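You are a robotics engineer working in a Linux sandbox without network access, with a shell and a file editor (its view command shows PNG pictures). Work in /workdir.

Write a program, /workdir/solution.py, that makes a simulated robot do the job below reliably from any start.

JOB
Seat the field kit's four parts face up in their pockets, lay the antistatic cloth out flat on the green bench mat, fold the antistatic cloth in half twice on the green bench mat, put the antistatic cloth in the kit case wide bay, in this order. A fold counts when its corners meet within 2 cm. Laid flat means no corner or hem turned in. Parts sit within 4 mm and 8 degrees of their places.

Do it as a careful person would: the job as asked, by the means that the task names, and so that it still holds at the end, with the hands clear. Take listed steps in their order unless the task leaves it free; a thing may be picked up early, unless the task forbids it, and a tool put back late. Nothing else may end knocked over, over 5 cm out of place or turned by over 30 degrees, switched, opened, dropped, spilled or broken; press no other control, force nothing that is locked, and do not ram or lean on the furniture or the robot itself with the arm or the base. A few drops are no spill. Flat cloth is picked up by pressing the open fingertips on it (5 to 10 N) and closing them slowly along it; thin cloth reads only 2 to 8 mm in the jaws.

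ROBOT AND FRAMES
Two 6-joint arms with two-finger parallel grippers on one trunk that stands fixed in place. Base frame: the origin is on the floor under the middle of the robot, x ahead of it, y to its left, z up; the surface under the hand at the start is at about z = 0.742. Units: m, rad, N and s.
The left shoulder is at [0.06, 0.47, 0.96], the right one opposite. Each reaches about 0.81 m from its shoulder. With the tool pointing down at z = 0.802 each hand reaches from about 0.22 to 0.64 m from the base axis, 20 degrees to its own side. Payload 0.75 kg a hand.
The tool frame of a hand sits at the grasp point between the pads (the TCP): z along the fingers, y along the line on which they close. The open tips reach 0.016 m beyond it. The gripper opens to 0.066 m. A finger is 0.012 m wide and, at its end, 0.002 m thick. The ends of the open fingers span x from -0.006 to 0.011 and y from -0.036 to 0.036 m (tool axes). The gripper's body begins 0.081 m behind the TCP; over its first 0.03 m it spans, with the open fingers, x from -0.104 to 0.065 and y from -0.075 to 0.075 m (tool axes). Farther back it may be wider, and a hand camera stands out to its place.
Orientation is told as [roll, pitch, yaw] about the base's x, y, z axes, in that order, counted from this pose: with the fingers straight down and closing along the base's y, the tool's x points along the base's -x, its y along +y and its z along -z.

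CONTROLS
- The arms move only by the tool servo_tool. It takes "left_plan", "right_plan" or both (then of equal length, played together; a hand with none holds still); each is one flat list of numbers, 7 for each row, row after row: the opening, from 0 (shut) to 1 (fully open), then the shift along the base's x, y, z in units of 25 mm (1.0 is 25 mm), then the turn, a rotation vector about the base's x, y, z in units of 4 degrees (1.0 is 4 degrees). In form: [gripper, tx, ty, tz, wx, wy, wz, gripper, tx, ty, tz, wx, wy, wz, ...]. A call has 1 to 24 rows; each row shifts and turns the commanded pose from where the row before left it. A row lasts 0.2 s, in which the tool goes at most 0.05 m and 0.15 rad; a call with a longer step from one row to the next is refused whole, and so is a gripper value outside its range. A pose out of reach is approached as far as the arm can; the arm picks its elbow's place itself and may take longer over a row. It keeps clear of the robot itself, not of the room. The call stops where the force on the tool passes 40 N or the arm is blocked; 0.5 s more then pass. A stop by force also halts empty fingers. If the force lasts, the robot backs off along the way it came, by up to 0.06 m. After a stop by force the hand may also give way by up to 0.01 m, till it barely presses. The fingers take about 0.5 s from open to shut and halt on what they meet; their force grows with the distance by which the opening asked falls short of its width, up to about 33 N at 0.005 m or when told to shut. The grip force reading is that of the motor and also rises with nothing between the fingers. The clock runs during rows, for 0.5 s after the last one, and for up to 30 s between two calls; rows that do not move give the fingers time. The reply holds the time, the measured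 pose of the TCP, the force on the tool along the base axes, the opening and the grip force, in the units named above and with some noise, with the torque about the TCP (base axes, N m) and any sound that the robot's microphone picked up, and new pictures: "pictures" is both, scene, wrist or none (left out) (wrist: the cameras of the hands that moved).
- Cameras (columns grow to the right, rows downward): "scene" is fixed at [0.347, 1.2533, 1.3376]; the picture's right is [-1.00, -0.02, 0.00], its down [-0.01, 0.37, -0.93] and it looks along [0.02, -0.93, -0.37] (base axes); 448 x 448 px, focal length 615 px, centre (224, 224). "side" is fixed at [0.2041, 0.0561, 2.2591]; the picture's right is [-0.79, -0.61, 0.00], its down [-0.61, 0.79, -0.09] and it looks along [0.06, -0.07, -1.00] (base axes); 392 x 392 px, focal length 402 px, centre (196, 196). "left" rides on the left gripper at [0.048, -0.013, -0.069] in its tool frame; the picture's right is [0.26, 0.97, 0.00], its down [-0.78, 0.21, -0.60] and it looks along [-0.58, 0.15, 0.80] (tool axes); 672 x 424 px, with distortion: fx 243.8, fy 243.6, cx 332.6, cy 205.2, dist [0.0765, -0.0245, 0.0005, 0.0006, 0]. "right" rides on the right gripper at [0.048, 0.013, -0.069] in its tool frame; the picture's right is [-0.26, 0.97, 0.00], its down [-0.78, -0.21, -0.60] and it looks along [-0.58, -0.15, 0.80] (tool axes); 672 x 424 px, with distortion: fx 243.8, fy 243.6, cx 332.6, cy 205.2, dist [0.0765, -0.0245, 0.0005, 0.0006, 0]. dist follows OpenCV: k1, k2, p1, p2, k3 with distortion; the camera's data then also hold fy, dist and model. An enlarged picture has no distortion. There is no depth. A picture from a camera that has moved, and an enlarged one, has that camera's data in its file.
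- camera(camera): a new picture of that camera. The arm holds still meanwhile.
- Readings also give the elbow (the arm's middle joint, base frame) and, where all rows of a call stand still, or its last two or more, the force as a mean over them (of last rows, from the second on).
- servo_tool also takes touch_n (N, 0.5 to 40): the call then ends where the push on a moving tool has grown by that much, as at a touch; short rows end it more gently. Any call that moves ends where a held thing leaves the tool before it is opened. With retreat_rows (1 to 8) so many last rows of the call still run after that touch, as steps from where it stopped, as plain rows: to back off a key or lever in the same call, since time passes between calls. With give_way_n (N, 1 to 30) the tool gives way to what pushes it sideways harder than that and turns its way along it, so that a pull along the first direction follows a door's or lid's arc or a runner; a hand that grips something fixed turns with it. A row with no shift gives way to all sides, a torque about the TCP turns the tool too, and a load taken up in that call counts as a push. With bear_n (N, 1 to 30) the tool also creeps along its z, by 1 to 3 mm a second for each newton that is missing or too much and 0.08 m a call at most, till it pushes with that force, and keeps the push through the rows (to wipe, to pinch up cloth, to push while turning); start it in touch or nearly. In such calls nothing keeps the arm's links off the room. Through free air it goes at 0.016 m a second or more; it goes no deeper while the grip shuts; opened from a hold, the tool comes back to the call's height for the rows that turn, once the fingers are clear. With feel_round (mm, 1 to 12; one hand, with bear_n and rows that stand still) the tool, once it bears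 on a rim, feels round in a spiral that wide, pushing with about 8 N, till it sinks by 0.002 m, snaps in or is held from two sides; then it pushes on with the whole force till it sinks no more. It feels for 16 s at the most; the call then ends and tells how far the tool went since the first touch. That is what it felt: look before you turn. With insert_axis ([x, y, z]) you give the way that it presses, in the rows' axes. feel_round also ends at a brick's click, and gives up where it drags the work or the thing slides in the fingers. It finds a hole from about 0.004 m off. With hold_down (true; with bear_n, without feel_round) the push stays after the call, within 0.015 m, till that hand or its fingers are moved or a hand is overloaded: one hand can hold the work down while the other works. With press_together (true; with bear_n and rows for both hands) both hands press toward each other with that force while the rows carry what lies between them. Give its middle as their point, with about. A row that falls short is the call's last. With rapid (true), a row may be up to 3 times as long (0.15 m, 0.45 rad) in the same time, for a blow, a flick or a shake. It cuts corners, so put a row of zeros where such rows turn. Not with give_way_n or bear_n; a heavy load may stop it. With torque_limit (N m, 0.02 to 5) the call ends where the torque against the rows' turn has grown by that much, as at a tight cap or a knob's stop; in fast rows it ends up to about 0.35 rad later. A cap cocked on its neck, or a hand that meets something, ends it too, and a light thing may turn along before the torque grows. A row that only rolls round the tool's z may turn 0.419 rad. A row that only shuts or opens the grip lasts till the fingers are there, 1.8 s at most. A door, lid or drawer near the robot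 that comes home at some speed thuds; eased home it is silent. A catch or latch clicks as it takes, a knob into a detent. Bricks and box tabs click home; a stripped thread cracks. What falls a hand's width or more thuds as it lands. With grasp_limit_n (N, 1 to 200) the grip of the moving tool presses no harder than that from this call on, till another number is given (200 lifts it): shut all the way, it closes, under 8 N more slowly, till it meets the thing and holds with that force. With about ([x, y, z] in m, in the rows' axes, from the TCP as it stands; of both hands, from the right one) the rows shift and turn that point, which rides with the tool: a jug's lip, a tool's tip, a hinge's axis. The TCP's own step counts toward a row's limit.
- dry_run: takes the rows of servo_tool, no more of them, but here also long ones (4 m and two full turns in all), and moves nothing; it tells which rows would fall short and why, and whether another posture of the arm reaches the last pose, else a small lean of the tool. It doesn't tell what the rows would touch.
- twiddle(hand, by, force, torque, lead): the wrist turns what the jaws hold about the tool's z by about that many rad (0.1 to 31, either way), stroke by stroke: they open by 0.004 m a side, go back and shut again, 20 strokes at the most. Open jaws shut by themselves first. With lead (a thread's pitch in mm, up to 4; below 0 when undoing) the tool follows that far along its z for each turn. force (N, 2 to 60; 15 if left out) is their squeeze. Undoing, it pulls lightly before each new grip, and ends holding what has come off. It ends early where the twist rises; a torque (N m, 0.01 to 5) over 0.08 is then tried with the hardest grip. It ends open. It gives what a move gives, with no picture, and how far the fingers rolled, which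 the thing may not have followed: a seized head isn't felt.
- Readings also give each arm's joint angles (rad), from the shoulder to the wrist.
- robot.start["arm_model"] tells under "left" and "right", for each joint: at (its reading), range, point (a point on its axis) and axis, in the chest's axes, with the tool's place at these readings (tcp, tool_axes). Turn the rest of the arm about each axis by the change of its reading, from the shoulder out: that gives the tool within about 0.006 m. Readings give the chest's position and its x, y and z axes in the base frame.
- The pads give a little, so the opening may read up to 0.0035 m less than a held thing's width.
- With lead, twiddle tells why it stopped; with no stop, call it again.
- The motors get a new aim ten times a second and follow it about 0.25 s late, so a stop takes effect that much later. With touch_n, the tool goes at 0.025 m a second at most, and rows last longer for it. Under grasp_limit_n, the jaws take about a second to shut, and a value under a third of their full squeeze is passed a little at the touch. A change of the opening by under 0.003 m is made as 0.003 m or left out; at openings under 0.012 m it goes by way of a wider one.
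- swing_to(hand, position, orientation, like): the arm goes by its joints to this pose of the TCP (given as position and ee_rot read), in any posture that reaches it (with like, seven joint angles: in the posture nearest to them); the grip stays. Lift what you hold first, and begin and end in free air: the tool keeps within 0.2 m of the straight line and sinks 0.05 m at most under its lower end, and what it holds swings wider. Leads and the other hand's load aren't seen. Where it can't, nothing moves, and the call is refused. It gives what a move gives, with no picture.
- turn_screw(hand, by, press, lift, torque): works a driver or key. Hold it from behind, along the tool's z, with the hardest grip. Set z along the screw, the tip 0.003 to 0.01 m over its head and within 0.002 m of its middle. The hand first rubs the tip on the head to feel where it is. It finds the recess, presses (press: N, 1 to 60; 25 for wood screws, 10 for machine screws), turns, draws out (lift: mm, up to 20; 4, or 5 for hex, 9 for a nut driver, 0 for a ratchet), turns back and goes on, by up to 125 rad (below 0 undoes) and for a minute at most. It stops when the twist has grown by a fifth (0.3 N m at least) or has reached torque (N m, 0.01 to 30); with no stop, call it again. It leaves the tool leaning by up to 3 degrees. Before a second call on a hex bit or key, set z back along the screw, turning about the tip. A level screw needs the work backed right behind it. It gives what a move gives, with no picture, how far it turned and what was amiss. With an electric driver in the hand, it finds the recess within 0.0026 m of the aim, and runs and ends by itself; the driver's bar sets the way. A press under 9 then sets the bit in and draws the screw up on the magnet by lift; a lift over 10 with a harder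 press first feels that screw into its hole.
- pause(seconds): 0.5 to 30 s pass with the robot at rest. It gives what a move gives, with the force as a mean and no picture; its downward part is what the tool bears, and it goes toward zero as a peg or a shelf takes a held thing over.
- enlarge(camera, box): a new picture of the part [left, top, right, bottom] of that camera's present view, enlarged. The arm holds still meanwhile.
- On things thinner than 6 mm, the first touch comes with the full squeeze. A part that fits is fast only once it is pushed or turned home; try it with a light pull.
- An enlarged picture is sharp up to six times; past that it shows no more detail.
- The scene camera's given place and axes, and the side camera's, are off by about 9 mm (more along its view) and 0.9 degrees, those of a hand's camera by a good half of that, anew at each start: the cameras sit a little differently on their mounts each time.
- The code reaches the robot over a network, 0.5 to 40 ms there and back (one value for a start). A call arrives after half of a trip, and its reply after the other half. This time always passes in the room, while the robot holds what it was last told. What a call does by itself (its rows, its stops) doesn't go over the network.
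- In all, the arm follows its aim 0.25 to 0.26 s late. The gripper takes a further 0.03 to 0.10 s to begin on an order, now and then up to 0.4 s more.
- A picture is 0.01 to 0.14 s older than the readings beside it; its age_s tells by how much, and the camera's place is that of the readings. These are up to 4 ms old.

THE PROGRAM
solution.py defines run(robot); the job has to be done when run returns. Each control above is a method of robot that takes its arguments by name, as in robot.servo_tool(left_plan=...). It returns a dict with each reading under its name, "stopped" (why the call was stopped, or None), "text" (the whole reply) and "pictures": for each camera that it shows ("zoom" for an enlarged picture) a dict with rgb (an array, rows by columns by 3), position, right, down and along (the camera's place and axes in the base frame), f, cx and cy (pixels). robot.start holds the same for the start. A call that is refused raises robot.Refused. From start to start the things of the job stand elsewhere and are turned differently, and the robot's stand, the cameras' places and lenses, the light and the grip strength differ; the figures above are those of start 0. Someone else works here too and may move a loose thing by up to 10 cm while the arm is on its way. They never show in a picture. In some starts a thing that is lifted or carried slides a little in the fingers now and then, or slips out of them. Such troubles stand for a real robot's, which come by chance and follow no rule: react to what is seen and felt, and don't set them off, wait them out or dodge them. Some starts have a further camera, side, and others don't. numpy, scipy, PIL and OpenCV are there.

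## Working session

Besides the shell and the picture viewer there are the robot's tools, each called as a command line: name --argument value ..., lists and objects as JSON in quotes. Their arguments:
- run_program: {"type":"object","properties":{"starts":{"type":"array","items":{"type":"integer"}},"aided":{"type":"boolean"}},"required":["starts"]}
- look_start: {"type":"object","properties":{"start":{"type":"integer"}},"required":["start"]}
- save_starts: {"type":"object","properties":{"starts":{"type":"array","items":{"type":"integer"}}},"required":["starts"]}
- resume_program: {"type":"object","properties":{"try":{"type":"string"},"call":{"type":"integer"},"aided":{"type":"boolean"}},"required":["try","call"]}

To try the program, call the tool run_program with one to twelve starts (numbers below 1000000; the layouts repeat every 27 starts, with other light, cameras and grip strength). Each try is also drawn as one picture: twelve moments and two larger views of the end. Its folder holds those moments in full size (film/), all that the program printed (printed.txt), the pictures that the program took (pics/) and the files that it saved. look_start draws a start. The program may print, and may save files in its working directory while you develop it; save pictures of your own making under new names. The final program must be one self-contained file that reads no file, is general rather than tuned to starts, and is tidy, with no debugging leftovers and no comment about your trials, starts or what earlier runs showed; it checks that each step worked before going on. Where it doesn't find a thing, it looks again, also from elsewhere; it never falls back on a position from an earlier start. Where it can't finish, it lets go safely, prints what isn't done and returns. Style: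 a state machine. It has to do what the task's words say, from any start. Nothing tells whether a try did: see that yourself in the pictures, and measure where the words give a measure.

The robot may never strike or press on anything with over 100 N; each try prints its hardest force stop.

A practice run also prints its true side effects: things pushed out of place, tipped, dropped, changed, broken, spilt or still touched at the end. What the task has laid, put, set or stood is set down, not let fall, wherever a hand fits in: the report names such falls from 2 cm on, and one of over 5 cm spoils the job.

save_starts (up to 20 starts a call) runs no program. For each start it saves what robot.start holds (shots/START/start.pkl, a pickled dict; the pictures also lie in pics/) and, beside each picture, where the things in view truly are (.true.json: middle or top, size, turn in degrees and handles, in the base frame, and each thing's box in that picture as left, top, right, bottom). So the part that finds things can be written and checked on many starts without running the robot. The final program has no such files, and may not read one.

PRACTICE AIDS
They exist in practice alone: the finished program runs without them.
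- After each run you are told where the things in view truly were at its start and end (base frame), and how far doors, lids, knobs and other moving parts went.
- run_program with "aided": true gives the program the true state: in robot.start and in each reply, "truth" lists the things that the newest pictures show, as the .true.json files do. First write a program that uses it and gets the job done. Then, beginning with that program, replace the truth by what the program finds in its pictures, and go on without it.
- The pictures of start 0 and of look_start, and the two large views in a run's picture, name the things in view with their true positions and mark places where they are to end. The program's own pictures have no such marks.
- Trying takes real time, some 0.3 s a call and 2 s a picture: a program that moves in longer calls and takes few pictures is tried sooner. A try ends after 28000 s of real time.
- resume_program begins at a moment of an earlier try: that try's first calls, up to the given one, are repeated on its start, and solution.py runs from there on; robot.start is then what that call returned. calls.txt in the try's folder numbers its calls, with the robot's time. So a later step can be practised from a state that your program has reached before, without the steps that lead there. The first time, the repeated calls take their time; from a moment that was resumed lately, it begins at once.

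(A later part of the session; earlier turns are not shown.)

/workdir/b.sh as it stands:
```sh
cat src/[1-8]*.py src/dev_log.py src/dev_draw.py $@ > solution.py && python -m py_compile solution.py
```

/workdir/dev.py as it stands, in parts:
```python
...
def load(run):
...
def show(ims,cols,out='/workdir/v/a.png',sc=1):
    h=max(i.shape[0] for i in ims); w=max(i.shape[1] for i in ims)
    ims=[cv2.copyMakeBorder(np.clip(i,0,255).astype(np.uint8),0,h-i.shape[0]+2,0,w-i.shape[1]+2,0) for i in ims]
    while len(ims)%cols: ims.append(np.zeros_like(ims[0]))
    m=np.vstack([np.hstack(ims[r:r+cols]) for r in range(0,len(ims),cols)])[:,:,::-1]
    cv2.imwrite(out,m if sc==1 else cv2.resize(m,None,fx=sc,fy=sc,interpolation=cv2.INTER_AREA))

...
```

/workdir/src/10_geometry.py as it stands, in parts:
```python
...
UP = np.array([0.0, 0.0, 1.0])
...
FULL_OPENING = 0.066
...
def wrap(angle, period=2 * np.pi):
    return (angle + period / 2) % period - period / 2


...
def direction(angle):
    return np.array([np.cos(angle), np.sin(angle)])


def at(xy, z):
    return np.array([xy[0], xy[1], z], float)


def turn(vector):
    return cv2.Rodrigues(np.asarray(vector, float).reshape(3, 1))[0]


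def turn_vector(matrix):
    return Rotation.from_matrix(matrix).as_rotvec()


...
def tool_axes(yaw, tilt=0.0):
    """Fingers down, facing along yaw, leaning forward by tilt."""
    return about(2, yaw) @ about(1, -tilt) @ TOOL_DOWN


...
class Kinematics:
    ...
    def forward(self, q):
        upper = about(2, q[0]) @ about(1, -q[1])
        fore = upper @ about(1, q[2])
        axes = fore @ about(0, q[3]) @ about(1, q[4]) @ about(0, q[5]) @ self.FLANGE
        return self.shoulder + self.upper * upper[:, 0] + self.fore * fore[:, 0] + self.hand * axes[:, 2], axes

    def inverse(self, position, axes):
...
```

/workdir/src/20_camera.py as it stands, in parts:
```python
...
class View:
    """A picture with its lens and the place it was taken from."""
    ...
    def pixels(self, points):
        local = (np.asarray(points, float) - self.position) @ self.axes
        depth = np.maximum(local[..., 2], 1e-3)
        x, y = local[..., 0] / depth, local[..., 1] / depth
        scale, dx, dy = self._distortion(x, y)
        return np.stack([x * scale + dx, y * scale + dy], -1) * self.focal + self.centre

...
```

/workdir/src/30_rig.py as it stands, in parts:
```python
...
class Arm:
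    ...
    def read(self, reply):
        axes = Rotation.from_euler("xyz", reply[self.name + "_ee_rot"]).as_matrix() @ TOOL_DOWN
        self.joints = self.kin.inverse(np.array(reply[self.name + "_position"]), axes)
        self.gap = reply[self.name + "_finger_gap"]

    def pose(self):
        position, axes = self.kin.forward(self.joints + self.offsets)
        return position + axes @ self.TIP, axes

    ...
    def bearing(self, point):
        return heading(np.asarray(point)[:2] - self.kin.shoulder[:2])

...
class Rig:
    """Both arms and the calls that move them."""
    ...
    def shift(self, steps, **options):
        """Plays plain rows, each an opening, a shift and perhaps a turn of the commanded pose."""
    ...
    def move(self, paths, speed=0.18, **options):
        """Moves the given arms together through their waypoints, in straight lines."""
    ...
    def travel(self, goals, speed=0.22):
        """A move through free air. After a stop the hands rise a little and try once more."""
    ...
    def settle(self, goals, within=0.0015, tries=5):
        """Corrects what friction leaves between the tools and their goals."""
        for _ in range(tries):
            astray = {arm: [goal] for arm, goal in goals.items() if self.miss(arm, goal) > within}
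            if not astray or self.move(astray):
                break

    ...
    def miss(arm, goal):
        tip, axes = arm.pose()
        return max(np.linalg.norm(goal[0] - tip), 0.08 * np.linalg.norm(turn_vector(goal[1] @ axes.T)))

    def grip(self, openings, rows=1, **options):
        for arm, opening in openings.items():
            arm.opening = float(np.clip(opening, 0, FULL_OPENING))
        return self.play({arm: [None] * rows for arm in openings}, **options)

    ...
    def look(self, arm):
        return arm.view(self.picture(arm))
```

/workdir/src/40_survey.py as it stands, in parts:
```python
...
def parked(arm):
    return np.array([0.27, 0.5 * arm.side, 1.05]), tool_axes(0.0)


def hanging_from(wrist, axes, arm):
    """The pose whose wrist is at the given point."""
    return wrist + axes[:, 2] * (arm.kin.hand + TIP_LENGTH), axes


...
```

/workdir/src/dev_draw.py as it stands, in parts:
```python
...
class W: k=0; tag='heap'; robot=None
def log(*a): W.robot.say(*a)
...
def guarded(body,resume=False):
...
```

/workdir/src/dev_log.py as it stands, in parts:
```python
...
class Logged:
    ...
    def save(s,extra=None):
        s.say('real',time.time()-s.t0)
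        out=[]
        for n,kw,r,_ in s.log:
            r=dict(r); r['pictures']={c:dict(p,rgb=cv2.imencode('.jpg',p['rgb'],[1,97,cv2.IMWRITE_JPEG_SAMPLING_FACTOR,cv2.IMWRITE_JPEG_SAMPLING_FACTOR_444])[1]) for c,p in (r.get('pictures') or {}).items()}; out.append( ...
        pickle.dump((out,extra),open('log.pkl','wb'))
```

View /workdir/v/a.png

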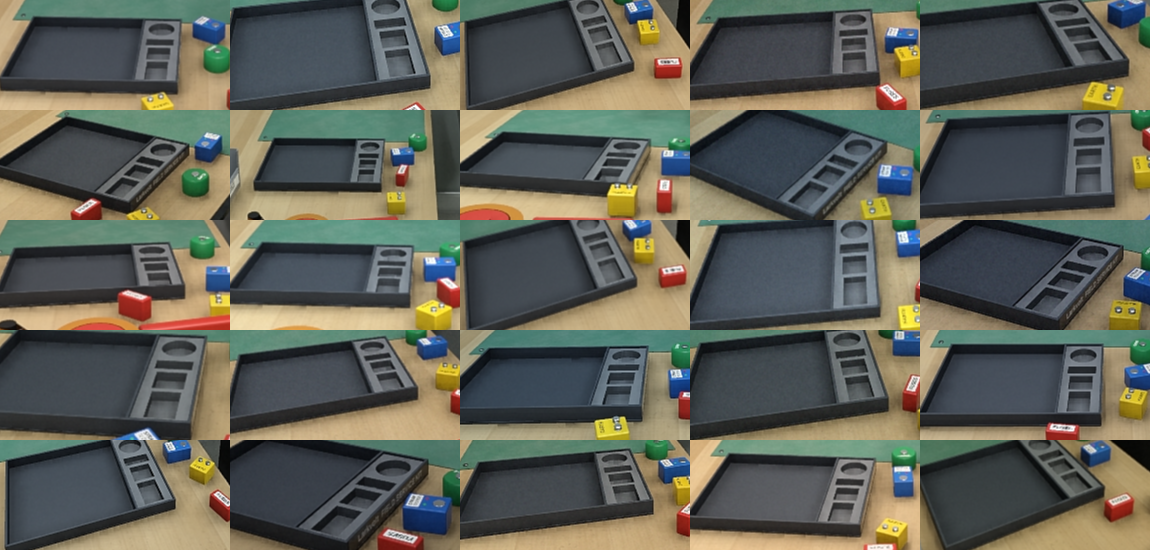

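```bash
cd /workdir && cat > t.py <<'E'
from dev import *
L,rig,V,e=load('030_start4')
a=rig.left
pics=[(i,r['pictures']['left'],r['left_finger_gap']) for i,(n,kw,r) in enumerate(L) if 'left' in r['pictures'] and 'left_finger_gap' in r]
print([(i,g) for i,p,g in pics])
ims=[]
def hull(gap,side):
    P=np.array([[-0.0025,0,0.016],[0.0074,0,0.016],[0.0074,0.002,0.016],[-0.0025,0.002,0.016],[-0.022,0,-0.066],[0.022,0,-0.066],[0.022,0.04,-0.066],[-0.022,0.04,-0.066]])
    return (P+[0,gap/2,0])*[1,side,1]
for i,p,g in [pics[2],pics[-1]]+[x for x in pics if x[2]<0.01][:1]:
    v=View(p,*a.mount); im=np.clip(v.rgb**0.5*16,0,255).astype(np.uint8).copy()
    for s in(1,-1):
        H=hull(g,s)
        for j in range(4):
            q=v.pixels(np.linspace(H[j],H[j+4],30)); cv2.polylines(im,[q.round().astype(np.int32)],False,[(255,0,0),(0,255,0),(255,255,0),(0,0,255)][j],1)
    ims.append(im)
show(ims[1:],2,sc=0.9)
E
python t.py
```

```text
[(0, 0.066)]Traceback (most recent call last):
  File "/workdir/t.py", line 10, in <module>
    for i,p,g in [pics[2],pics[-1]]+[x for x in pics if x[2]<0.01][:1]:
                  ~~~~^^^
IndexError: list index out of range
```

View /workdir/v/a.png

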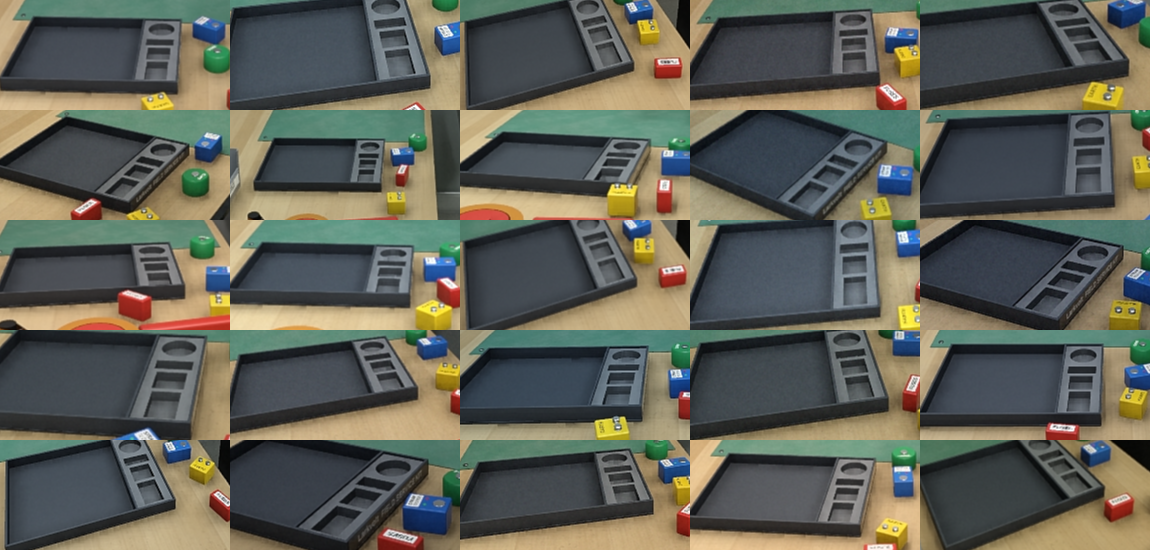

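```bash
cd /workdir && cat > p1m.py <<'E'
PARTS={'fuse pack':((0.05,0.022,0.034),-0.0242,0.0),'cord reel':((0.049,0.049,0.033),-0.0753,None),'strap tester':((0.036,0.056,0.034),0.0742,0.0),'earthing block':((0.04,0.04,0.039),0.0168,0.0)}
def body(rig,mat):
    L,R=rig.arms; T=W.robot.truth
    rig.travel({R:parked(R)})
    case=np.array(T['kit case']['centre'][:2])
    for tgt,h,tilt in ((case+[-0.12,0.03],1.3,0.0),(case+[-0.12,0.03],1.2,-0.1)):
        b=L.bearing(tgt); rig.travel({L:hanging_from(at(tgt-0.08*direction(b),h),tool_axes(0,tilt),L)}); rig.look(L)
    for name,(size,py,_) in PARTS.items():
        t=T[name]; c=np.array(t['centre']); yaw=np.radians(t['yaw']); top=t['foot_top_z'][1]; b=L.bearing(c)
        across={'fuse pack':1,'cord reel':1,'strap tester':0,'earthing block':0}[name]
        g=yaw+(0 if across else np.pi/2); g=b+wrap(g-b,np.pi if name!='earthing block' else np.pi/2)
        if name=='cord reel': g=0.0
        w=size[across]; L.opening=FULL_OPENING; ax=tool_axes(g)
        rig.travel({L:(at(c,top+0.06),ax)}); rig.look(L); log('look',name,T[name])
        c=np.array(T[name]['centre'])
        L.opening=min(w+0.016,FULL_OPENING)
        rig.move({L:[(at(c,top+0.01),ax)]}); rig.settle({L:(at(c,top+0.008),ax)},0.002,2)
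        goal=(at(c,top-0.016),ax); rig.move({L:[goal]},0.06); rig.settle({L:goal},0.001,4); log('at',(L.pose()[0]-goal[0])*1e3)
        rig.grip({L:0},2); log('gap',L.gap,w)
        rig.move({L:[(at(c,top+0.03),ax)]},0.1)
        case=np.array(T['kit case']['centre'][:2]); p=case+[-0.108,py]; ax2=tool_axes(0 if across else -np.pi/2); z=0.762+size[2]-0.016
        rig.move({L:[(at(p,z+0.03),ax2),(at(p,z+0.012),ax2)]},0.15); rig.settle({L:(at(p,z+0.01),ax2)},0.001,3); rig.look(L); log('held',name,T[name],L.pose()[0])
        goal=(at(p+L.pose()[0][:2]-T[name]['centre'][:2],z+0.003),ax2)
        for k in range(7):
            rig.move({L:[goal]},0.05); log('settle',(L.pose()[0]-goal[0])*1e3,np.degrees(turn_vector(L.pose()[1]@ax2.T)))
            if Rig.miss(L,goal)<0.0004: break
        rig.look(L); log('over',T[name])
        rig.grip({L:0},8,bear_n=6); log('bear',(L.pose()[0]-at(goal[0],z))*1e3)
        if L.pose()[0][2]>z-0.008:
            r=W.robot.servo_tool(left_plan=[0.0]*7*3,bear_n=10,feel_round=4); L.read(r); log('feel',(L.pose()[0]-at(goal[0],z))*1e3,r['stopped'],r['text'][:300])
        rig.look(L); log('in',T[name])
        rig.grip({L:w+0.008},2); rig.move({L:[(at(L.pose()[0],z+0.05),ax2)]},0.08); L.opening=FULL_OPENING; rig.look(L); log('done',T[name],T['kit case']['centre'])
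        W.hist.append(name[0]+str(T[name]['centre'][2]))
    rig.travel({L:hanging_from(at(tgt-0.08*direction(b),1.2),tool_axes(0,-0.1),L)}); rig.look(L)
run=guarded(body)
E
sh b.sh p1m.py
```

```text
(no output)
```

run_program --starts '[3,5,7,16,20,23]' --aided true

```text
start 3: the program ran to its end; ended at 217 s after 181 calls; force stops 0; side effects: none; picture: runs/046_start3/film.png
truly, at the start (base frame, m): strap tester middle [0.332, 0.181, 0.757], turned -105.0 degrees; earthing block middle [0.329, 0.248, 0.759], turned -81.0 degrees; fuse pack middle [0.368, 0.352, 0.757], turned 118.0 degrees; cord reel middle [0.264, 0.06, 0.756], turned -126.0 degrees; antistatic cloth middle [0.443, -0.589, 0.759], its own corners [[0.342, -0.54, 0.741], [0.464, -0.523, 0.741], [0.484, -0.696, 0.741], [0.372, -0.681, 0.741]], 25% lying open; green bench mat top [0.501, -0.19, 0.742], turned -90.0 degrees; kit case wide bay top [0.565, 0.172, 0.744], turned -90.0 degrees; kit case middle [0.528, 0.172, 0.753], turned -180.0 degrees
truly, at the end (base frame, m): strap tester middle [0.42, 0.245, 0.77], turned -179.0 degrees; earthing block middle [0.421, 0.195, 0.793], turned -105.0 degrees; fuse pack middle [0.422, 0.165, 0.776], turned -154.0 degrees; cord reel middle [0.429, 0.094, 0.771], turned -124.0 degrees; antistatic cloth middle [0.443, -0.589, 0.759], its own corners [[0.342, -0.54, 0.741], [0.464, -0.523, 0.741], [0.484, -0.696, 0.741], [0.372, -0.681, 0.741]], 25% lying open; green bench mat top [0.501, -0.19, 0.742], turned -90.0 degrees; kit case wide bay top [0.572, 0.173, 0.744], turned -89.0 degrees; kit case middle [0.536, 0.172, 0.753], turned -179.0 degrees; red tape gun middle [0.484, 0.495, 0.769], turned 8.0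 degrees
truly, parts that move: shipping carton right bottom flap turns from 90 (shut) to 0 (open) degrees: -0 at the start, -0 to -0 on the way, -0 at the end; shipping carton back bottom flap turns from 90 (shut) to 0 (open) degrees: 0 at the start, 0 to 0 on the way, 0 at the end; shipping carton right wall turns from 90 (shut) to 0 (open) degrees: 2 at the start, 2 to 2 on the way, 2 at the end; shipping carton back wall turns from 90 (shut) to 0 (open) degrees: 178 at the start, 178 to 178 on the way, 178 at the end; shipping carton right top flap turns from 90 (shut) to 0 (open) degrees: -0 at the start, -0 to -0 on the way, -0 at the end; shipping carton back top flap turns from 90 (shut) to 0 (open) degrees: 0 at the start, 0 to 0 on the way, 0 at the end
217.2 f0.773 c0.772 s0.77 e0.793

start 5: the program ran to its end; ended at 210 s after 187 calls; force stops 0; side effects: none; picture: runs/046_start5/film.png
truly, at the start (base frame, m): strap tester middle [0.343, 0.145, 0.758], turned -180.0 degrees; earthing block middle [0.331, 0.42, 0.759], turned -29.0 degrees; fuse pack middle [0.429, 0.436, 0.757], turned -100.0 degrees; cord reel middle [0.311, 0.27, 0.756], turned 82.0 degrees; antistatic cloth middle [0.457, -0.467, 0.759], its own corners [[0.35, -0.495, 0.741], [0.424, -0.414, 0.741], [0.533, -0.535, 0.741], [0.507, -0.593, 0.741]], 26% lying open; green bench mat top [0.501, -0.09, 0.742], turned -90.0 degrees; kit case wide bay top [0.565, 0.272, 0.744], turned -90.0 degrees; kit case middle [0.528, 0.272, 0.753], turned -180.0 degrees
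truly, at the end (base frame, m): strap tester middle [0.419, 0.345, 0.765], turned -179.0 degrees; earthing block middle [0.419, 0.288, 0.773], turned -90.0 degrees; fuse pack middle [0.42, 0.247, 0.771], turned -177.0 degrees; cord reel middle [0.424, 0.197, 0.771], turned 78.0 degrees; antistatic cloth middle [0.457, -0.467, 0.759], its own corners [[0.35, -0.495, 0.741], [0.424, -0.414, 0.741], [0.533, -0.535, 0.741], [0.507, -0.593, 0.741]], 26% lying open; green bench mat top [0.501, -0.09, 0.742], turned -90.0 degrees; kit case wide bay top [0.567, 0.274, 0.744], turned -89.0 degrees; kit case middle [0.531, 0.273, 0.753], turned -179.0 degrees; red tape gun middle [0.484, 0.595, 0.769], turned 8.0 degrees
truly, parts that move: shipping carton right wall turns from 90 (shut) to 0 (open) degrees: 2 at the start, 2 to 2 on the way, 2 at the end; shipping carton right bottom flap turns from 90 (shut) to 0 (open) degrees: -0 at the start, -0 to -0 on the way, -0 at the end; shipping carton right top flap turns from 90 (shut) to 0 (open) degrees: -0 at the start, -0 to -0 on the way, -0 at the end; shipping carton back wall turns from 90 (shut) to 0 (open) degrees: 178 at the start, 178 to 178 on the way, 178 at the end; shipping carton back bottom flap turns from 90 (shut) to 0 (open) degrees: 0 at the start, 0 to 0 on the way, 0 at the end; shipping carton back top flap turns from 90 (shut) to 0 (open) degrees: 0 at the start, 0 to 0 on the way, 0 at the end
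210.0 f0.772 c0.771 s0.765 e0.773

start 7: the program ran to its end; ended at 213 s after 179 calls; force stops 0; side effects: none; picture: runs/046_start7/film.png
truly, at the start (base frame, m): strap tester middle [0.316, 0.26, 0.757], turned -85.0 degrees; earthing block middle [0.376, 0.431, 0.759], turned 3.0 degrees; fuse pack middle [0.318, 0.404, 0.757], turned 97.0 degrees; cord reel middle [0.317, 0.186, 0.756], turned -98.0 degrees; antistatic cloth middle [0.535, -0.512, 0.76], its own corners [[0.428, -0.522, 0.741], [0.539, -0.45, 0.741], [0.601, -0.59, 0.741], [0.514, -0.586, 0.748]], 27% lying open; green bench mat top [0.5, -0.09, 0.742], turned -90.0 degrees; kit case wide bay top [0.565, 0.272, 0.744], turned -90.0 degrees; kit case middle [0.528, 0.272, 0.753], turned -180.0 degrees
truly, at the end (base frame, m): strap tester middle [0.45, 0.339, 0.771], turned 179.0 degrees; earthing block middle [0.435, 0.286, 0.781], turned -91.0 degrees; fuse pack middle [0.445, 0.245, 0.77], turned 179.0 degrees; cord reel middle [0.446, 0.191, 0.771], turned -103.0 degrees; antistatic cloth middle [0.535, -0.512, 0.76], its own corners [[0.428, -0.522, 0.741], [0.539, -0.45, 0.741], [0.601, -0.59, 0.741], [0.514, -0.586, 0.748]], 27% lying open; green bench mat top [0.5, -0.09, 0.742], turned -90.0 degrees; kit case wide bay top [0.594, 0.262, 0.744], turned -91.0 degrees; kit case middle [0.557, 0.263, 0.753], turned 179.0 degrees; red tape gun middle [0.484, 0.595, 0.769], turned 8.0 degrees
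truly, parts that move: shipping carton right bottom flap turns from 90 (shut) to 0 (open) degrees: -0 at the start, -0 to -0 on the way, -0 at the end; shipping carton right wall turns from 90 (shut) to 0 (open) degrees: 2 at the start, 2 to 2 on the way, 2 at the end; shipping carton back bottom flap turns from 90 (shut) to 0 (open) degrees: 0 at the start, 0 to 0 on the way, 0 at the end; shipping carton back wall turns from 90 (shut) to 0 (open) degrees: 178 at the start, 178 to 178 on the way, 178 at the end; shipping carton back top flap turns from 90 (shut) to 0 (open) degrees: 0 at the start, 0 to 0 on the way, 0 at the end
213.1 f0.769 c0.771 s0.771 e0.781

start 16: the program ran to its end; ended at 201 s after 181 calls; force stops 0; side effects: none; picture: runs/046_start16/film.png
truly, at the start (base frame, m): strap tester middle [0.347, 0.232, 0.757], turned -86.0 degrees; earthing block middle [0.361, 0.359, 0.759], turned -35.0 degrees; fuse pack middle [0.368, 0.448, 0.757], turned 132.0 degrees; cord reel middle [0.357, 0.157, 0.756], turned -164.0 degrees; antistatic cloth middle [0.479, -0.503, 0.758], its own corners [[0.369, -0.473, 0.741], [0.478, -0.444, 0.741], [0.548, -0.602, 0.741], [0.445, -0.567, 0.751]], 27% lying open; green bench mat top [0.551, -0.09, 0.742], turned -90.0 degrees; kit case wide bay top [0.615, 0.272, 0.744], turned -90.0 degrees; kit case middle [0.578, 0.272, 0.753], turned -180.0 degrees
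truly, at the end (base frame, m): strap tester middle [0.474, 0.344, 0.771], turned 180.0 degrees; earthing block middle [0.473, 0.288, 0.767], turned -90.0 degrees; fuse pack middle [0.429, 0.463, 0.757], turned 137.0 degrees; cord reel middle [0.35, 0.159, 0.756], turned -166.0 degrees; antistatic cloth middle [0.479, -0.503, 0.758], its own corners [[0.369, -0.473, 0.741], [0.478, -0.444, 0.741], [0.548, -0.602, 0.741], [0.445, -0.567, 0.751]], 27% lying open; green bench mat top [0.551, -0.09, 0.742], turned -90.0 degrees; kit case wide bay top [0.622, 0.269, 0.744], turned -90.0 degrees; kit case middle [0.586, 0.27, 0.753], turned 180.0 degrees; red tape gun middle [0.534, 0.595, 0.769], turned 8.0 degrees
truly, parts that move: shipping carton right bottom flap turns from 90 (shut) to 0 (open) degrees: -0 at the start, -0 to -0 on the way, -0 at the end; shipping carton right wall turns from 90 (shut) to 0 (open) degrees: 2 at the start, 2 to 2 on the way, 2 at the end; shipping carton back bottom flap turns from 90 (shut) to 0 (open) degrees: 0 at the start, 0 to 0 on the way, 0 at the end; shipping carton back wall turns from 90 (shut) to 0 (open) degrees: 178 at the start, 178 to 178 on the way, 178 at the end
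201.3 f0.757 c0.756 s0.771 e0.767

start 20: the program ran to its end; ended at 202 s after 180 calls; force stops 0; side effects: none; picture: runs/046_start20/film.png
truly, at the start (base frame, m): strap tester middle [0.322, 0.195, 0.757], turned -92.0 degrees; earthing block middle [0.295, 0.272, 0.759], turned -55.0 degrees; fuse pack middle [0.299, 0.373, 0.757], turned 107.0 degrees; cord reel middle [0.297, 0.135, 0.756], turned -95.0 degrees; antistatic cloth middle [0.451, -0.492, 0.757], its own corners [[0.338, -0.521, 0.741], [0.443, -0.442, 0.741], [0.536, -0.563, 0.741], [0.442, -0.655, 0.741]], 32% lying open; green bench mat top [0.5, -0.14, 0.742], turned -90.0 degrees; kit case wide bay top [0.565, 0.222, 0.744], turned -90.0 degrees; kit case middle [0.528, 0.222, 0.753], turned -180.0 degrees
truly, at the end (base frame, m): strap tester middle [0.411, 0.289, 0.765], turned -179.0 degrees; earthing block middle [0.415, 0.231, 0.774], turned -91.0 degrees; fuse pack middle [0.415, 0.19, 0.765], turned -179.0 degrees; cord reel middle [0.415, 0.138, 0.771], turned -96.0 degrees; antistatic cloth middle [0.451, -0.492, 0.757], its own corners [[0.338, -0.521, 0.741], [0.443, -0.442, 0.741], [0.536, -0.563, 0.741], [0.442, -0.655, 0.741]], 32% lying open; green bench mat top [0.5, -0.14, 0.742], turned -90.0 degrees; kit case wide bay top [0.561, 0.217, 0.744], turned -89.0 degrees; kit case middle [0.525, 0.216, 0.753], turned -179.0 degrees; red tape gun middle [0.484, 0.545, 0.769], turned 8.0 degrees
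truly, parts that move: shipping carton right bottom flap turns from 90 (shut) to 0 (open) degrees: -0 at the start, -0 to -0 on the way, -0 at the end; shipping carton back bottom flap turns from 90 (shut) to 0 (open) degrees: 0 at the start, 0 to 0 on the way, 0 at the end; shipping carton right wall turns from 90 (shut) to 0 (open) degrees: 2 at the start, 2 to 2 on the way, 2 at the end; shipping carton back wall turns from 90 (shut) to 0 (open) degrees: 178 at the start, 178 to 178 on the way, 178 at the end
201.7 f0.765 c0.771 s0.765 e0.774

start 23: the program ran to its end; ended at 212 s after 178 calls; force stops 0; side effects: none; picture: runs/046_start23/film.png
truly, at the start (base frame, m): strap tester middle [0.32, 0.23, 0.757], turned -172.0 degrees; earthing block middle [0.325, 0.399, 0.759], turned 160.0 degrees; fuse pack middle [0.338, 0.455, 0.757], turned -173.0 degrees; cord reel middle [0.324, 0.147, 0.758], turned 8.0 degrees; antistatic cloth middle [0.494, -0.461, 0.758], its own corners [[0.376, -0.389, 0.741], [0.509, -0.392, 0.741], [0.543, -0.563, 0.741], [0.443, -0.57, 0.741]], 26% lying open; green bench mat top [0.5, -0.09, 0.742], turned -90.0 degrees; kit case wide bay top [0.565, 0.272, 0.744], turned -90.0 degrees; kit case middle [0.528, 0.272, 0.753], turned -180.0 degrees
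truly, at the end (base frame, m): strap tester middle [0.442, 0.342, 0.771], turned -179.0 degrees; earthing block middle [0.433, 0.287, 0.775], turned 90.0 degrees; fuse pack middle [0.438, 0.245, 0.771], turned 180.0 degrees; cord reel middle [0.438, 0.193, 0.771], turned 10.0 degrees; antistatic cloth middle [0.494, -0.461, 0.758], its own corners [[0.376, -0.389, 0.741], [0.509, -0.392, 0.741], [0.543, -0.563, 0.741], [0.443, -0.57, 0.741]], 26% lying open; green bench mat top [0.5, -0.09, 0.742], turned -90.0 degrees; kit case wide bay top [0.587, 0.269, 0.744], turned -90.0 degrees; kit case middle [0.55, 0.269, 0.753], turned 180.0 degrees; red tape gun middle [0.484, 0.595, 0.769], turned 8.0 degrees
truly, parts that move: shipping carton right bottom flap turns from 90 (shut) to 0 (open) degrees: -0 at the start, -0 to -0 on the way, -0 at the end; shipping carton right wall turns from 90 (shut) to 0 (open) degrees: 2 at the start, 2 to 2 on the way, 2 at the end; shipping carton back bottom flap turns from 90 (shut) to 0 (open) degrees: 0 at the start, 0 to 0 on the way, 0 at the end; shipping carton back wall turns from 90 (shut) to 0 (open) degrees: 178 at the start, 178 to 178 on the way, 178 at the end; shipping carton back top flap turns from 90 (shut) to 0 (open) degrees: 0 at the start, 0 to 0 on the way, 0 at the end; shipping carton right top flap turns from 90 (shut) to 0 (open) degrees: -0 at the start, -0 to -0 on the way, -0 at the end
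211.7 f0.771 c0.771 s0.771 e0.775
```

```bash
cd /workdir && for s in 5 16; do cut -c1-230 runs/046_start$s/log.txt | sed "s/'name': //; s/'size.*'yaw'//; s/, 'foot.*}//; s/'centre': //" | head -48; echo; done
```

```text
40 t37 mat [ 0.5014 -0.0945 -0.0059] 0.7432
50 t48 look fuse pack {'fuse pack', [0.429, 0.436, 0.757], : -100.0, 'tilt': 0
53 t50 at [-0.6003  0.6549  0.1435]
54 t52 gap 0.021 0.022
61 t59 held fuse pack {'fuse pack', [0.413, 0.251, 0.791], : -180.0, 'tilt': 0 [0.4206 0.2468 0.7907]
62 t60 settle [-0.8041 -0.7511  0.4193] [-0.1089 -0.2621  0.0168]
63 t61 settle [ 0.514  -0.1536 -0.0694] [-0.1413  0.1229 -0.2248]
64 t62 settle [ 0.0501  0.4644 -0.0813] [0.0117 0.3172 0.0552]
65 t62 settle [ 1.3535  1.5179 -1.812 ] [ 0.0752 -0.362   0.3095]
66 t63 settle [-2.4563  0.0791 -1.1377] [ 0.5192  0.4266 -0.1201]
67 t64 settle [ 0.254  -2.0581 -0.7318] [-0.5376  0.0903 -0.103 ]
68 t65 settle [ 0.9592  0.5042 -0.6034] [ 0.1076 -0.1272  0.1826]
70 t65 over {'fuse pack', [0.421, 0.249, 0.783], : -180.0, 'tilt': 0
71 t68 bear [ 6.3545 -1.0502 -1.3824]
72 t79 STOP stopped in row 3 (left hand): it sank and bears again, or is held from two sides; the commanded pose is now the measured one
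72 t79 feel [-0.1479 -1.1009 -9.3303] stopped in row 3 (left hand): it sank and bears again, or is held from two sides; the commanded pose is now the measured one time: 78.8
left_position: [0.4259, 0.2491, 0.7855]
left_ee_rot: [0.019, -0.019, 0.065]
left_force: [-2.5, 0.2, 1.4]
left_mean force: [-1.6, 0.71, 11.34]
left_ft_torque: [-0.06, -0.37, -0.07]
left_finger_gap: 0.021
left_grasp_force: 27.2
left_joint angles: [0.555, 0.538, 0.0, 1.773, -0.037, 0.829, 0.
74 t80 in {'fuse pack', [0.421, 0.247, 0.772], : 180.0, 'tilt': 19
78 t83 done {'fuse pack', [0.42, 0.247, 0.772], : 180.0, 'tilt': 20 [0.529, 0.272, 0.753]
81 t85 look cord reel {'cord reel', [0.311, 0.27, 0.756], : 82.0, 'tilt': 0
89 t92 at [0.2391 1.7416 0.087 ]
90 t93 gap 0.0468 0.049
97 t99 held cord reel {'cord reel', [0.423, 0.201, 0.787], : 81.0, 'tilt': 1 [0.4212 0.1969 0.7877]
98 t100 settle [-0.1772 -1.313   2.4979] [-0.4569 -0.1902  0.1243]
99 t100 settle [-0.5487  0.0694 -1.1787] [ 0.251   0.2703 -0.058 ]
100 t101 settle [ 0.2584 -0.0484 -2.2789] [ 0.1075 -0.0323 -0.0444]
101 t102 settle [-1.4681  0.5791 -2.7884] [0.3013 0.3903 0.0598]
102 t102 settle [-1.1096 -0.1883 -0.1542] [ 0.0287  0.1925 -0.054 ]
103 t103 settle [0.0755 0.553  0.6288] [ 0.1135 -0.1472 -0.1627]
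104 t104 settle [ 0.5201 -0.7595  0.5713] [-0.2842 -0.1772  0.1268]
106 t105 over {'cord reel', [0.422, 0.197, 0.782], : 81.0, 'tilt': 1
107 t107 bear [ 5.2084 -3.8257 -0.0773]
108 t120 STOP stopped in row 3 (left hand): it sank and bears again, or is held from two sides; the commanded pose is now the measured one
108 t120 feel [ 6.0966  1.0393 -8.5593] stopped in row 3 (left hand): it sank and bears again, or is held from two sides; the commanded pose is now the measured one time: 120.2
left_position: [0.4244, 0.2009, 0.7851]
left_ee_rot: [-0.002, -0.02, 0.066]
left_force: [1.3, -1.1, 1.1]
left_mean force: [-1.69, 0.34, 10.88]
left_ft_torque: [-0.04, -0.31, 0.01]
left_finger_gap: 0.0465
left_grasp_force: 26.7

40 t37 mat [ 0.5542 -0.0883  0.0002] 0.7424
50 t47 look fuse pack {'fuse pack', [0.368, 0.448, 0.757], : 132.0, 'tilt': 0
55 t51 at [ 0.2237  0.4104 -0.3451]
56 t52 gap 0.0 0.022
63 t59 held fuse pack {'fuse pack', [0.429, 0.463, 0.757], : 137.0, 'tilt': 0 [0.4712 0.2487 0.791 ]
64 t64 settle [-19.0401  19.5587  -8.2798] [ 0.2566 -0.1636  0.0649]
65 t64 settle [-19.0425  19.5606  -9.4801] [ 0.2567 -0.1633  0.0537]
66 t66 settle [-20.1219  19.8296  -6.3088] [ 0.3765  0.1363 -0.2371]
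67 t66 settle [-21.4343  20.9879 -13.01  ] [ 0.5421  0.3183 -0.3488]
68 t68 settle [-17.0621  15.2614  14.9564] [-1.01   -0.7058 -0.4436]
69 t68 settle [-20.0013  18.1049  -0.983 ] [-0.1275  0.2401 -0.4323]
70 t70 settle [-18.4607  17.4389   3.5789] [-0.2211 -0.2772 -0.5184]
72 t70 over {'fuse pack', [0.429, 0.463, 0.757], : 137.0, 'tilt': 0
73 t73 bear [-18.7839  17.5207 -16.1047]
75 t73 in {'fuse pack', [0.429, 0.463, 0.757], : 137.0, 'tilt': 0
79 t77 done {'fuse pack', [0.429, 0.463, 0.757], : 137.0, 'tilt': 0 [0.578, 0.272, 0.753]
82 t79 look cord reel {'cord reel', [0.357, 0.157, 0.756], : -164.0, 'tilt': 0
87 t83 at [-0.2664 -0.369  -0.3474]
88 t85 gap 0.0465 0.049
89 t87 STOP stopped in row 3 (left hand): the held thing left the tool; the commanded pose is now the measured one
96 t92 held cord reel {'cord reel', [0.35, 0.159, 0.756], : -166.0, 'tilt': 0 [0.4688 0.1979 0.7872]
97 t95 settle [-0.9545 -0.0551  0.3839] [-0.3135 -0.0147  0.1507]
98 t96 settle [-0.3378 -0.3853  0.1707] [-0.1922  0.2288 -0.0925]
99 t97 settle [0.5686 1.1025 0.1565] [ 0.2169  0.0167 -0.108 ]
100 t98 settle [ 1.9423 -0.9626  0.6307] [-0.1726 -0.4091 -0.0059]
101 t98 settle [-0.7141  0.0648 -1.4856] [0.0746 0.2234 0.2316]
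102 t99 settle [-1.884   0.5345 -1.4934] [0.1814 0.5199 0.1282]
103 t100 settle [ 0.9176 -0.5179 -1.0613] [-0.0637 -0.2829 -0.1375]
105 t101 over {'cord reel', [0.35, 0.159, 0.756], : -166.0, 'tilt': 0
106 t103 bear [ 5.3682 -3.178  -8.0321]
108 t104 in {'cord reel', [0.35, 0.159, 0.756], : -166.0, 'tilt': 0
112 t107 done {'cord reel', [0.35, 0.159, 0.756], : -166.0, 'tilt': 0 [0.578, 0.272, 0.753]
115 t110 look strap tester {'strap tester', [0.347, 0.232, 0.757], : -86.0, 'tilt': 0
120 t114 at [ 0.339  -0.3548 -0.2575]
121 t115 gap 0.035 0.036
128 t123 held strap tester {'strap tester', [0.465, 0.34, 0.791], : 180.0, 'tilt': 1 [0.4696 0.3454 0.79  ]
129 t124 settle [0.8482 0.9418 3.3623] [-0.0541 -0.3019  0.0706]
130 t125 settle [0.7301 1.1403 1.165 ] [ 0.046  -0.2366  0.0587]
131 t126 settle [-0.921  -0.0207 -0.9468] [-0.165   0.3745  0.335 ]
132 t126 settle [ 0.6612 -0.5067 -0.9714] [-0.0257 -0.1264 -0.009 ]
133 t127 settle [-0.4854 -0.3132 -0.8808] [ 0.0883  0.1788 -0.4056]
134 t128 settle [-0.7152 -0.2776 -0.7837] [ 0.1368  0.288  -0.2302]
135 t128 settle [ 0.1958 -0.7403 -0.764 ] [-0.0773 -0.237  -0.1856]
137 t129 over {'strap tester', [0.47, 0.346, 0.783], : 180.0, 'tilt': 1
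138 t131 bear [ 6.3269 -2.3451 -2.1002]
139 t148 feel [ 5.3203 -1.5984 -1.8954] None time: 148.0
left_position: [0.4745, 0.3496, 0.7959]
left_ee_rot: [0.016, -0.051, -1.454]
```

```bash
cd /workdir && cat > t.py <<'E'
from dev import *
for run in sys.argv[1:]:
    L,rig,V,e=load(run); a=rig.left; a.read(L[0][2]); p,ax=a.kin.forward(a.joints); last=a.joints; lc=last
    for i,(n,kw,r) in enumerate(L[1:71],1):
        if n!='servo_tool': continue
        for row in np.reshape(kw.get('left_plan',[]),(-1,7)):
            p=p+row[1:4]*0.025; ax=turn(row[4:]*np.radians(4))@ax
        a.read(r); qc=a.kin.inverse(p,ax)
        if i>46: print(i,'dcmd',np.round((qc-lc)*1e3,1),'dq',np.round((a.joints-last)*1e3,1),'off',np.round((qc-a.joints)*1e3,1),(r['stopped'] or '')[:20])
        last=a.joints; lc=qc
E
python t.py 046_start5 046_start3 | sed 's/  */ /g'
```

```text
48 dcmd [ 363.9 -417.7 19. 46.7 -529.4 -1042.3] dq [ 346.3 -410.1 48.2 65.8 -530. -1061. ] off [ 13.7 -17.5 -13.4 -17.3 -12.5 18.4] 
49 dcmd [0. 0. 0. 0. 0. 0.] dq [-0.1 -0.1 0.2 2.5 -2.3 -2.7] off [ 13.8 -17.4 -13.6 -19.8 -10.2 21.1] 
51 dcmd [ 10.4 -114. 34.3 -31.9 -149.3 29.5] dq [ 9.1 -114.4 18.1 -24.6 -142.7 16.1] off [ 15.1 -17. 2.6 -27.2 -16.8 34.6] 
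52 dcmd [ 1.4 -4.6 7.9 4. -13.9 5. ] dq [ 1.6 -4.5 7.9 0.5 -14.6 5. ] off [ 15. -17.1 2.6 -23.7 -16.1 34.6] 
53 dcmd [ -0.4 -61.3 6.3 1.5 -67. 1.4] dq [ 0.6 -58. 12.2 3.8 -72.2 -1.6] off [ 14. -20.4 -3.3 -26. -10.8 37.6] 
54 dcmd [0. 0. 0. 0. 0. 0.] dq [-0.2 -1.3 -0.3 0.2 0.9 4.7] off [ 14.2 -19.1 -3. -26.2 -11.8 32.9] 
55 dcmd [ -1.2 128. -32.1 -1.1 142.7 -11.4] dq [ 0.8 101.2 -24.1 -1.4 135.5 -6.6] off [ 12.1 7.7 -11. -26. -4.6 28.1] 
56 dcmd [-465. -176. -237.7 -5. 90.7 942.5] dq [-454. -146.8 -242.4 -27.5 92.5 962.5] off [ 1.1 -21.5 -6.2 -3.4 -6.4 8.1] 
57 dcmd [-12.1 -8. 12.2 32.1 -26.6 -32. ] dq [ -9.2 -8.5 16. 22.7 -33.8 -19.9] off [ -1.9 -21.1 -10.1 6. 0.8 -4.1] 
58 dcmd [ -3. 1.5 -10. 3.8 15.2 -8.1] dq [-2. -0.9 1.2 2.7 6.9 -2.6] off [ -2.9 -18.7 -21.3 7.1 9.1 -9.6] 
59 dcmd [-1. 4.6 -8.8 1.2 0.3 -5.6] dq [ -3.7 -0.2 -10.4 7.5 5.3 -17.4] off [ -0.2 -13.8 -19.7 0.7 4. 2.2] 
60 dcmd [0. 0. 0. 0. 0. 0.] dq [-1.2 -0.2 -0.8 0. 0.6 1.8] off [ 1. -13.6 -18.9 0.7 3.5 0.4] 
62 dcmd [ 7.7 -39.4 -31.7 -12.5 -10.1 14.7] dq [ 1.8 -30.5 -25.1 -5.4 -11.3 7. ] off [ 6.8 -22.5 -25.5 -6.4 4.7 8.1] 
63 dcmd [ 3.7 -4.3 -6.3 -0.9 12.9 3.6] dq [ 4.7 -6.1 -9.2 -5.2 8.6 12.2] off [ 5.8 -20.8 -22.6 -2.1 9.1 -0.6] 
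64 dcmd [ -3.1 6.6 8.1 8.3 -4.3 -12.4] dq [ 0.4 -0.6 -0.9 0.7 4.7 -4.9] off [ 2.2 -13.7 -13.5 5.5 0.1 -8. ] 
65 dcmd [ -3.8 8.5 9.1 5.4 -12.2 -3.6] dq [ 0.1 0.2 7.8 9.3 -17.1 -10.2] off [ -1.7 -5.4 -12.3 1.6 5. -1.4] 
66 dcmd [ -3.6 7. -10.4 -11.4 18.6 10.5] dq [-7.2 -1. -4.6 -0.9 19.4 1. ] off [ 1.8 2.6 -18. -9. 4.2 8.2] 
67 dcmd [ 7.8 3. 2. -5.3 -16.8 5.8] dq [ 5.4 0.2 -1.4 -16.4 -13. 15.5] off [ 4.3 5.4 -14.6 2.1 0.4 -1.5] 
68 dcmd [ -1.1 2.9 5.9 17.5 9.8 -13.5] dq [ 0.1 0.7 0.8 15.1 2.6 -14.4] off [ 3.1 7.6 -9.5 4.5 7.6 -0.6] 
69 dcmd [0. 0. 0. 0. 0. 0.] dq [0.2 0.3 0.2 0. 0.1 0.2] off [ 2.9 7.2 -9.7 4.5 7.5 -0.8] 
48 dcmd [ 286.5 -137.2 383.2 59.5 -605.3 1354.8] dq [ 290.5 -139. 373.7 41. -575.6 1370.9] off [ -9.5 -13.3 12.5 24.6 -36.7 -21.7] 
49 dcmd [0. 0. 0. 0. 0. 0.] dq [ 3.3 -0.8 2. -2. -2.2 6.4] off [-12.7 -12.6 10.5 26.6 -34.5 -28.1] 
51 dcmd [ -16.4 -129.7 38.5 25.9 -179. -33. ] dq [ -14.9 -128.4 39.1 23.3 -178. -28.9] off [-14.1 -13.9 9.9 29.3 -35.4 -32.3] 
52 dcmd [ 4.2 -5. 1.9 -8.5 -8.1 11.6] dq [ -0.6 -4.5 4.3 -4.5 -14.9 10.5] off [ -9.3 -14.4 7.6 25.3 -28.7 -31.2] 
53 dcmd [ 5.2 -69.3 4.2 3.2 -68.3 -8.1] dq [ 7.5 -63.4 13.4 -1.2 -70.5 -1.2] off [-11.6 -20.2 -1.6 29.7 -26.5 -38.1] 
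54 dcmd [ -7. -5.4 -18.4 3.3 4.4 -2.8] dq [ -5.9 -7.7 -11.2 1.7 5. -3.2] off [-12.7 -18. -8.8 31.2 -27.1 -37.7] 
55 dcmd [0. 0. 0. 0. 0. 0.] dq [ 0.7 -0.9 -3.4 -1.6 4.6 -0. ] off [-13.4 -17.1 -5.5 32.8 -31.7 -37.7] 
56 dcmd [ 1.2 147.1 -12. -1.8 143.8 8.4] dq [ -0.4 126.8 -11.8 4.1 136.5 5.4] off [-11.7 3.2 -5.6 26.9 -24.4 -34.7] 
57 dcmd [ -352.4 -452.3 -724.6 -1.3 327.1 -1434.8] dq [ -357.6 -424.1 -700.4 12.6 295.2 -1452.1] off [ -6.5 -25. -29.8 13.1 7.5 -17.4] 
58 dcmd [ 5.3 22.6 10.2 -17.4 -25.3 13.4] dq [ -0.4 0.5 1.2 -6.7 -20.1 1.4] off [ -0.8 -2.9 -20.8 2.3 2.2 -5.4] 
59 dcmd [ 5.5 6.3 8.8 -8.6 -4.8 8.7] dq [ 6.1 -1.3 3.4 -14.1 -3.6 7.2] off [ -1.5 4.7 -15.4 7.8 1.1 -3.9] 
60 dcmd [-4. 7.5 5.3 11. -1.2 2. ] dq [ 0.7 7.1 11.7 2.1 -9.3 8.2] off [ -6.2 5.1 -21.8 16.7 9.2 -10.1] 
61 dcmd [0. 0. 0. 0. 0. 0.] dq [ 0.1 0.4 0.4 0.1 -0. 1.1] off [ -6.3 4.7 -22.1 16.6 9.2 -11.2] 
63 dcmd [-46. -47.7 -50.1 4.2 18.6 -51.7] dq [-43.4 -20.4 -34.7 6.5 8.4 -46.7] off [ -8.9 -22.6 -37.6 14.2 19.5 -16.3] 
64 dcmd [ -0.7 -10.7 -4.4 -6.4 1.1 -1.9] dq [-5.2 -9.6 -2.9 1.7 2.1 -7.9] off [ -4.3 -23.7 -39.1 6.2 18.5 -10.2] 
65 dcmd [ 7.4 -1.1 -1.3 -7.6 -2.8 9.8] dq [ 0.5 -5.8 -11.8 -7.7 6.1 8.7] off [ 2.6 -18.9 -28.5 6.2 9.6 -9.1] 
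66 dcmd [ 5. 17.3 20.8 5.7 -13.9 -4.5] dq [ 9.1 1. 12.8 -0.5 -13.9 1.7] off [ -1.5 -2.6 -20.6 12.4 9.6 -15.3] 
67 dcmd [-8.3 6.8 -6.5 6.3 14.7 -6.1] dq [-2.9 0. 0.2 7.4 10.3 -8. ] off [ -6.9 4.2 -27.2 11.4 14. -13.4] 
68 dcmd [-2.7 3.3 -7. -8. -8.7 6. ] dq [-4.3 4.7 0.6 0.6 -4.2 -5. ] off [ -5.3 2.8 -34.8 2.7 9.6 -2.4] 
69 dcmd [ 3.6 -3.8 -5.1 -6.7 1.3 10.1] dq [-0.2 -1.2 -2.5 -6.8 0.7 8.4] off [ -1.5 0.2 -37.4 2.8 10.2 -0.6] 
70 dcmd [0. 0. 0. 0. 0. 0.] dq [ 0.1 2.2 1.9 -3.4 -2.4 1.6] off [ -1.6 -1.9 -39.4 6.2 12.7 -2.2] 
```

```bash
cd /workdir && cat > p2m.py <<'E'
def run(robot):
    W.robot=robot=Logged(robot); rig=Rig(robot); L,R=rig.arms
    rig.travel({R:parked(R)}); g=(np.array([0.42,0.27,0.90]),tool_axes(0.0)); rig.travel({L:g}); rig.move({L:[(g[0]-0.02*UP,g[1])]})
    def test(name,step,rows,n,**o):
        out=[]
        for k in range(n):
            p,A=L.pose(); rig.shift({L:[(L.opening,np.array(step,float)*1e-3/rows)]*rows},**o); q,B=L.pose(); out.append(np.r_[(q-p)*1e3,turn_vector(B@A.T)*1e3])
        out=np.array(out); log(name,'mean',out[2:].mean(0).round(2),'sd',out[2:].std(0).round(2),'sd of sum',(out.cumsum(0)[2:]-np.outer(np.arange(2,n),out[2:].mean(0))).std(0).round(2)); log(out[:,:3].round(1).tolist())
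    test('zero',[0,0,0],1,8); test('tiny',[0,0,-0.01],1,10); test('1mm',[0,0,-1],1,12); test('1mm/4',[0,0,-1],4,12); test('.3mm',[0,0,-0.3],1,12); test('3mm',[0,0,-3],1,10); test('1mm touch',[0,0,-1],1,10,touch_n=20)
    test('y',[0.5,0.8,0],1,14);  test('y0.3',[0.15,0.25,0],1,14)
    robot.save()
E
sh b.sh p2m.py
```

```text
(no output)
```

run_program --starts '[5]'

```text
start 5: the program ran to its end; ended at 87 s after 105 calls; force stops 0; side effects: none; picture: runs/047_start5/film.png
truly, at the start (base frame, m): strap tester middle [0.343, 0.145, 0.758], turned -180.0 degrees; earthing block middle [0.331, 0.42, 0.759], turned -29.0 degrees; fuse pack middle [0.429, 0.436, 0.757], turned -100.0 degrees; cord reel middle [0.311, 0.27, 0.756], turned 82.0 degrees; antistatic cloth middle [0.457, -0.467, 0.759], its own corners [[0.35, -0.495, 0.741], [0.424, -0.414, 0.741], [0.533, -0.535, 0.741], [0.507, -0.593, 0.741]], 26% lying open; green bench mat top [0.501, -0.09, 0.742], turned -90.0 degrees; kit case wide bay top [0.565, 0.272, 0.744], turned -90.0 degrees; kit case middle [0.528, 0.272, 0.753], turned -180.0 degrees
truly, at the end (base frame, m): strap tester middle [0.343, 0.145, 0.758], turned -180.0 degrees; earthing block middle [0.331, 0.42, 0.759], turned -29.0 degrees; fuse pack middle [0.429, 0.436, 0.757], turned -100.0 degrees; cord reel middle [0.311, 0.27, 0.756], turned 82.0 degrees; antistatic cloth middle [0.457, -0.467, 0.759], its own corners [[0.35, -0.495, 0.741], [0.424, -0.414, 0.741], [0.533, -0.535, 0.741], [0.507, -0.593, 0.741]], 26% lying open; green bench mat top [0.501, -0.09, 0.742], turned -90.0 degrees; kit case wide bay top [0.565, 0.272, 0.744], turned -90.0 degrees; kit case middle [0.528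, 0.272, 0.753], turned -180.0 degrees; red tape gun middle [0.484, 0.595, 0.769], turned 8.0 degrees; reject bin middle [0.825, 0.43, 0.79], turned -93.0 degrees
```

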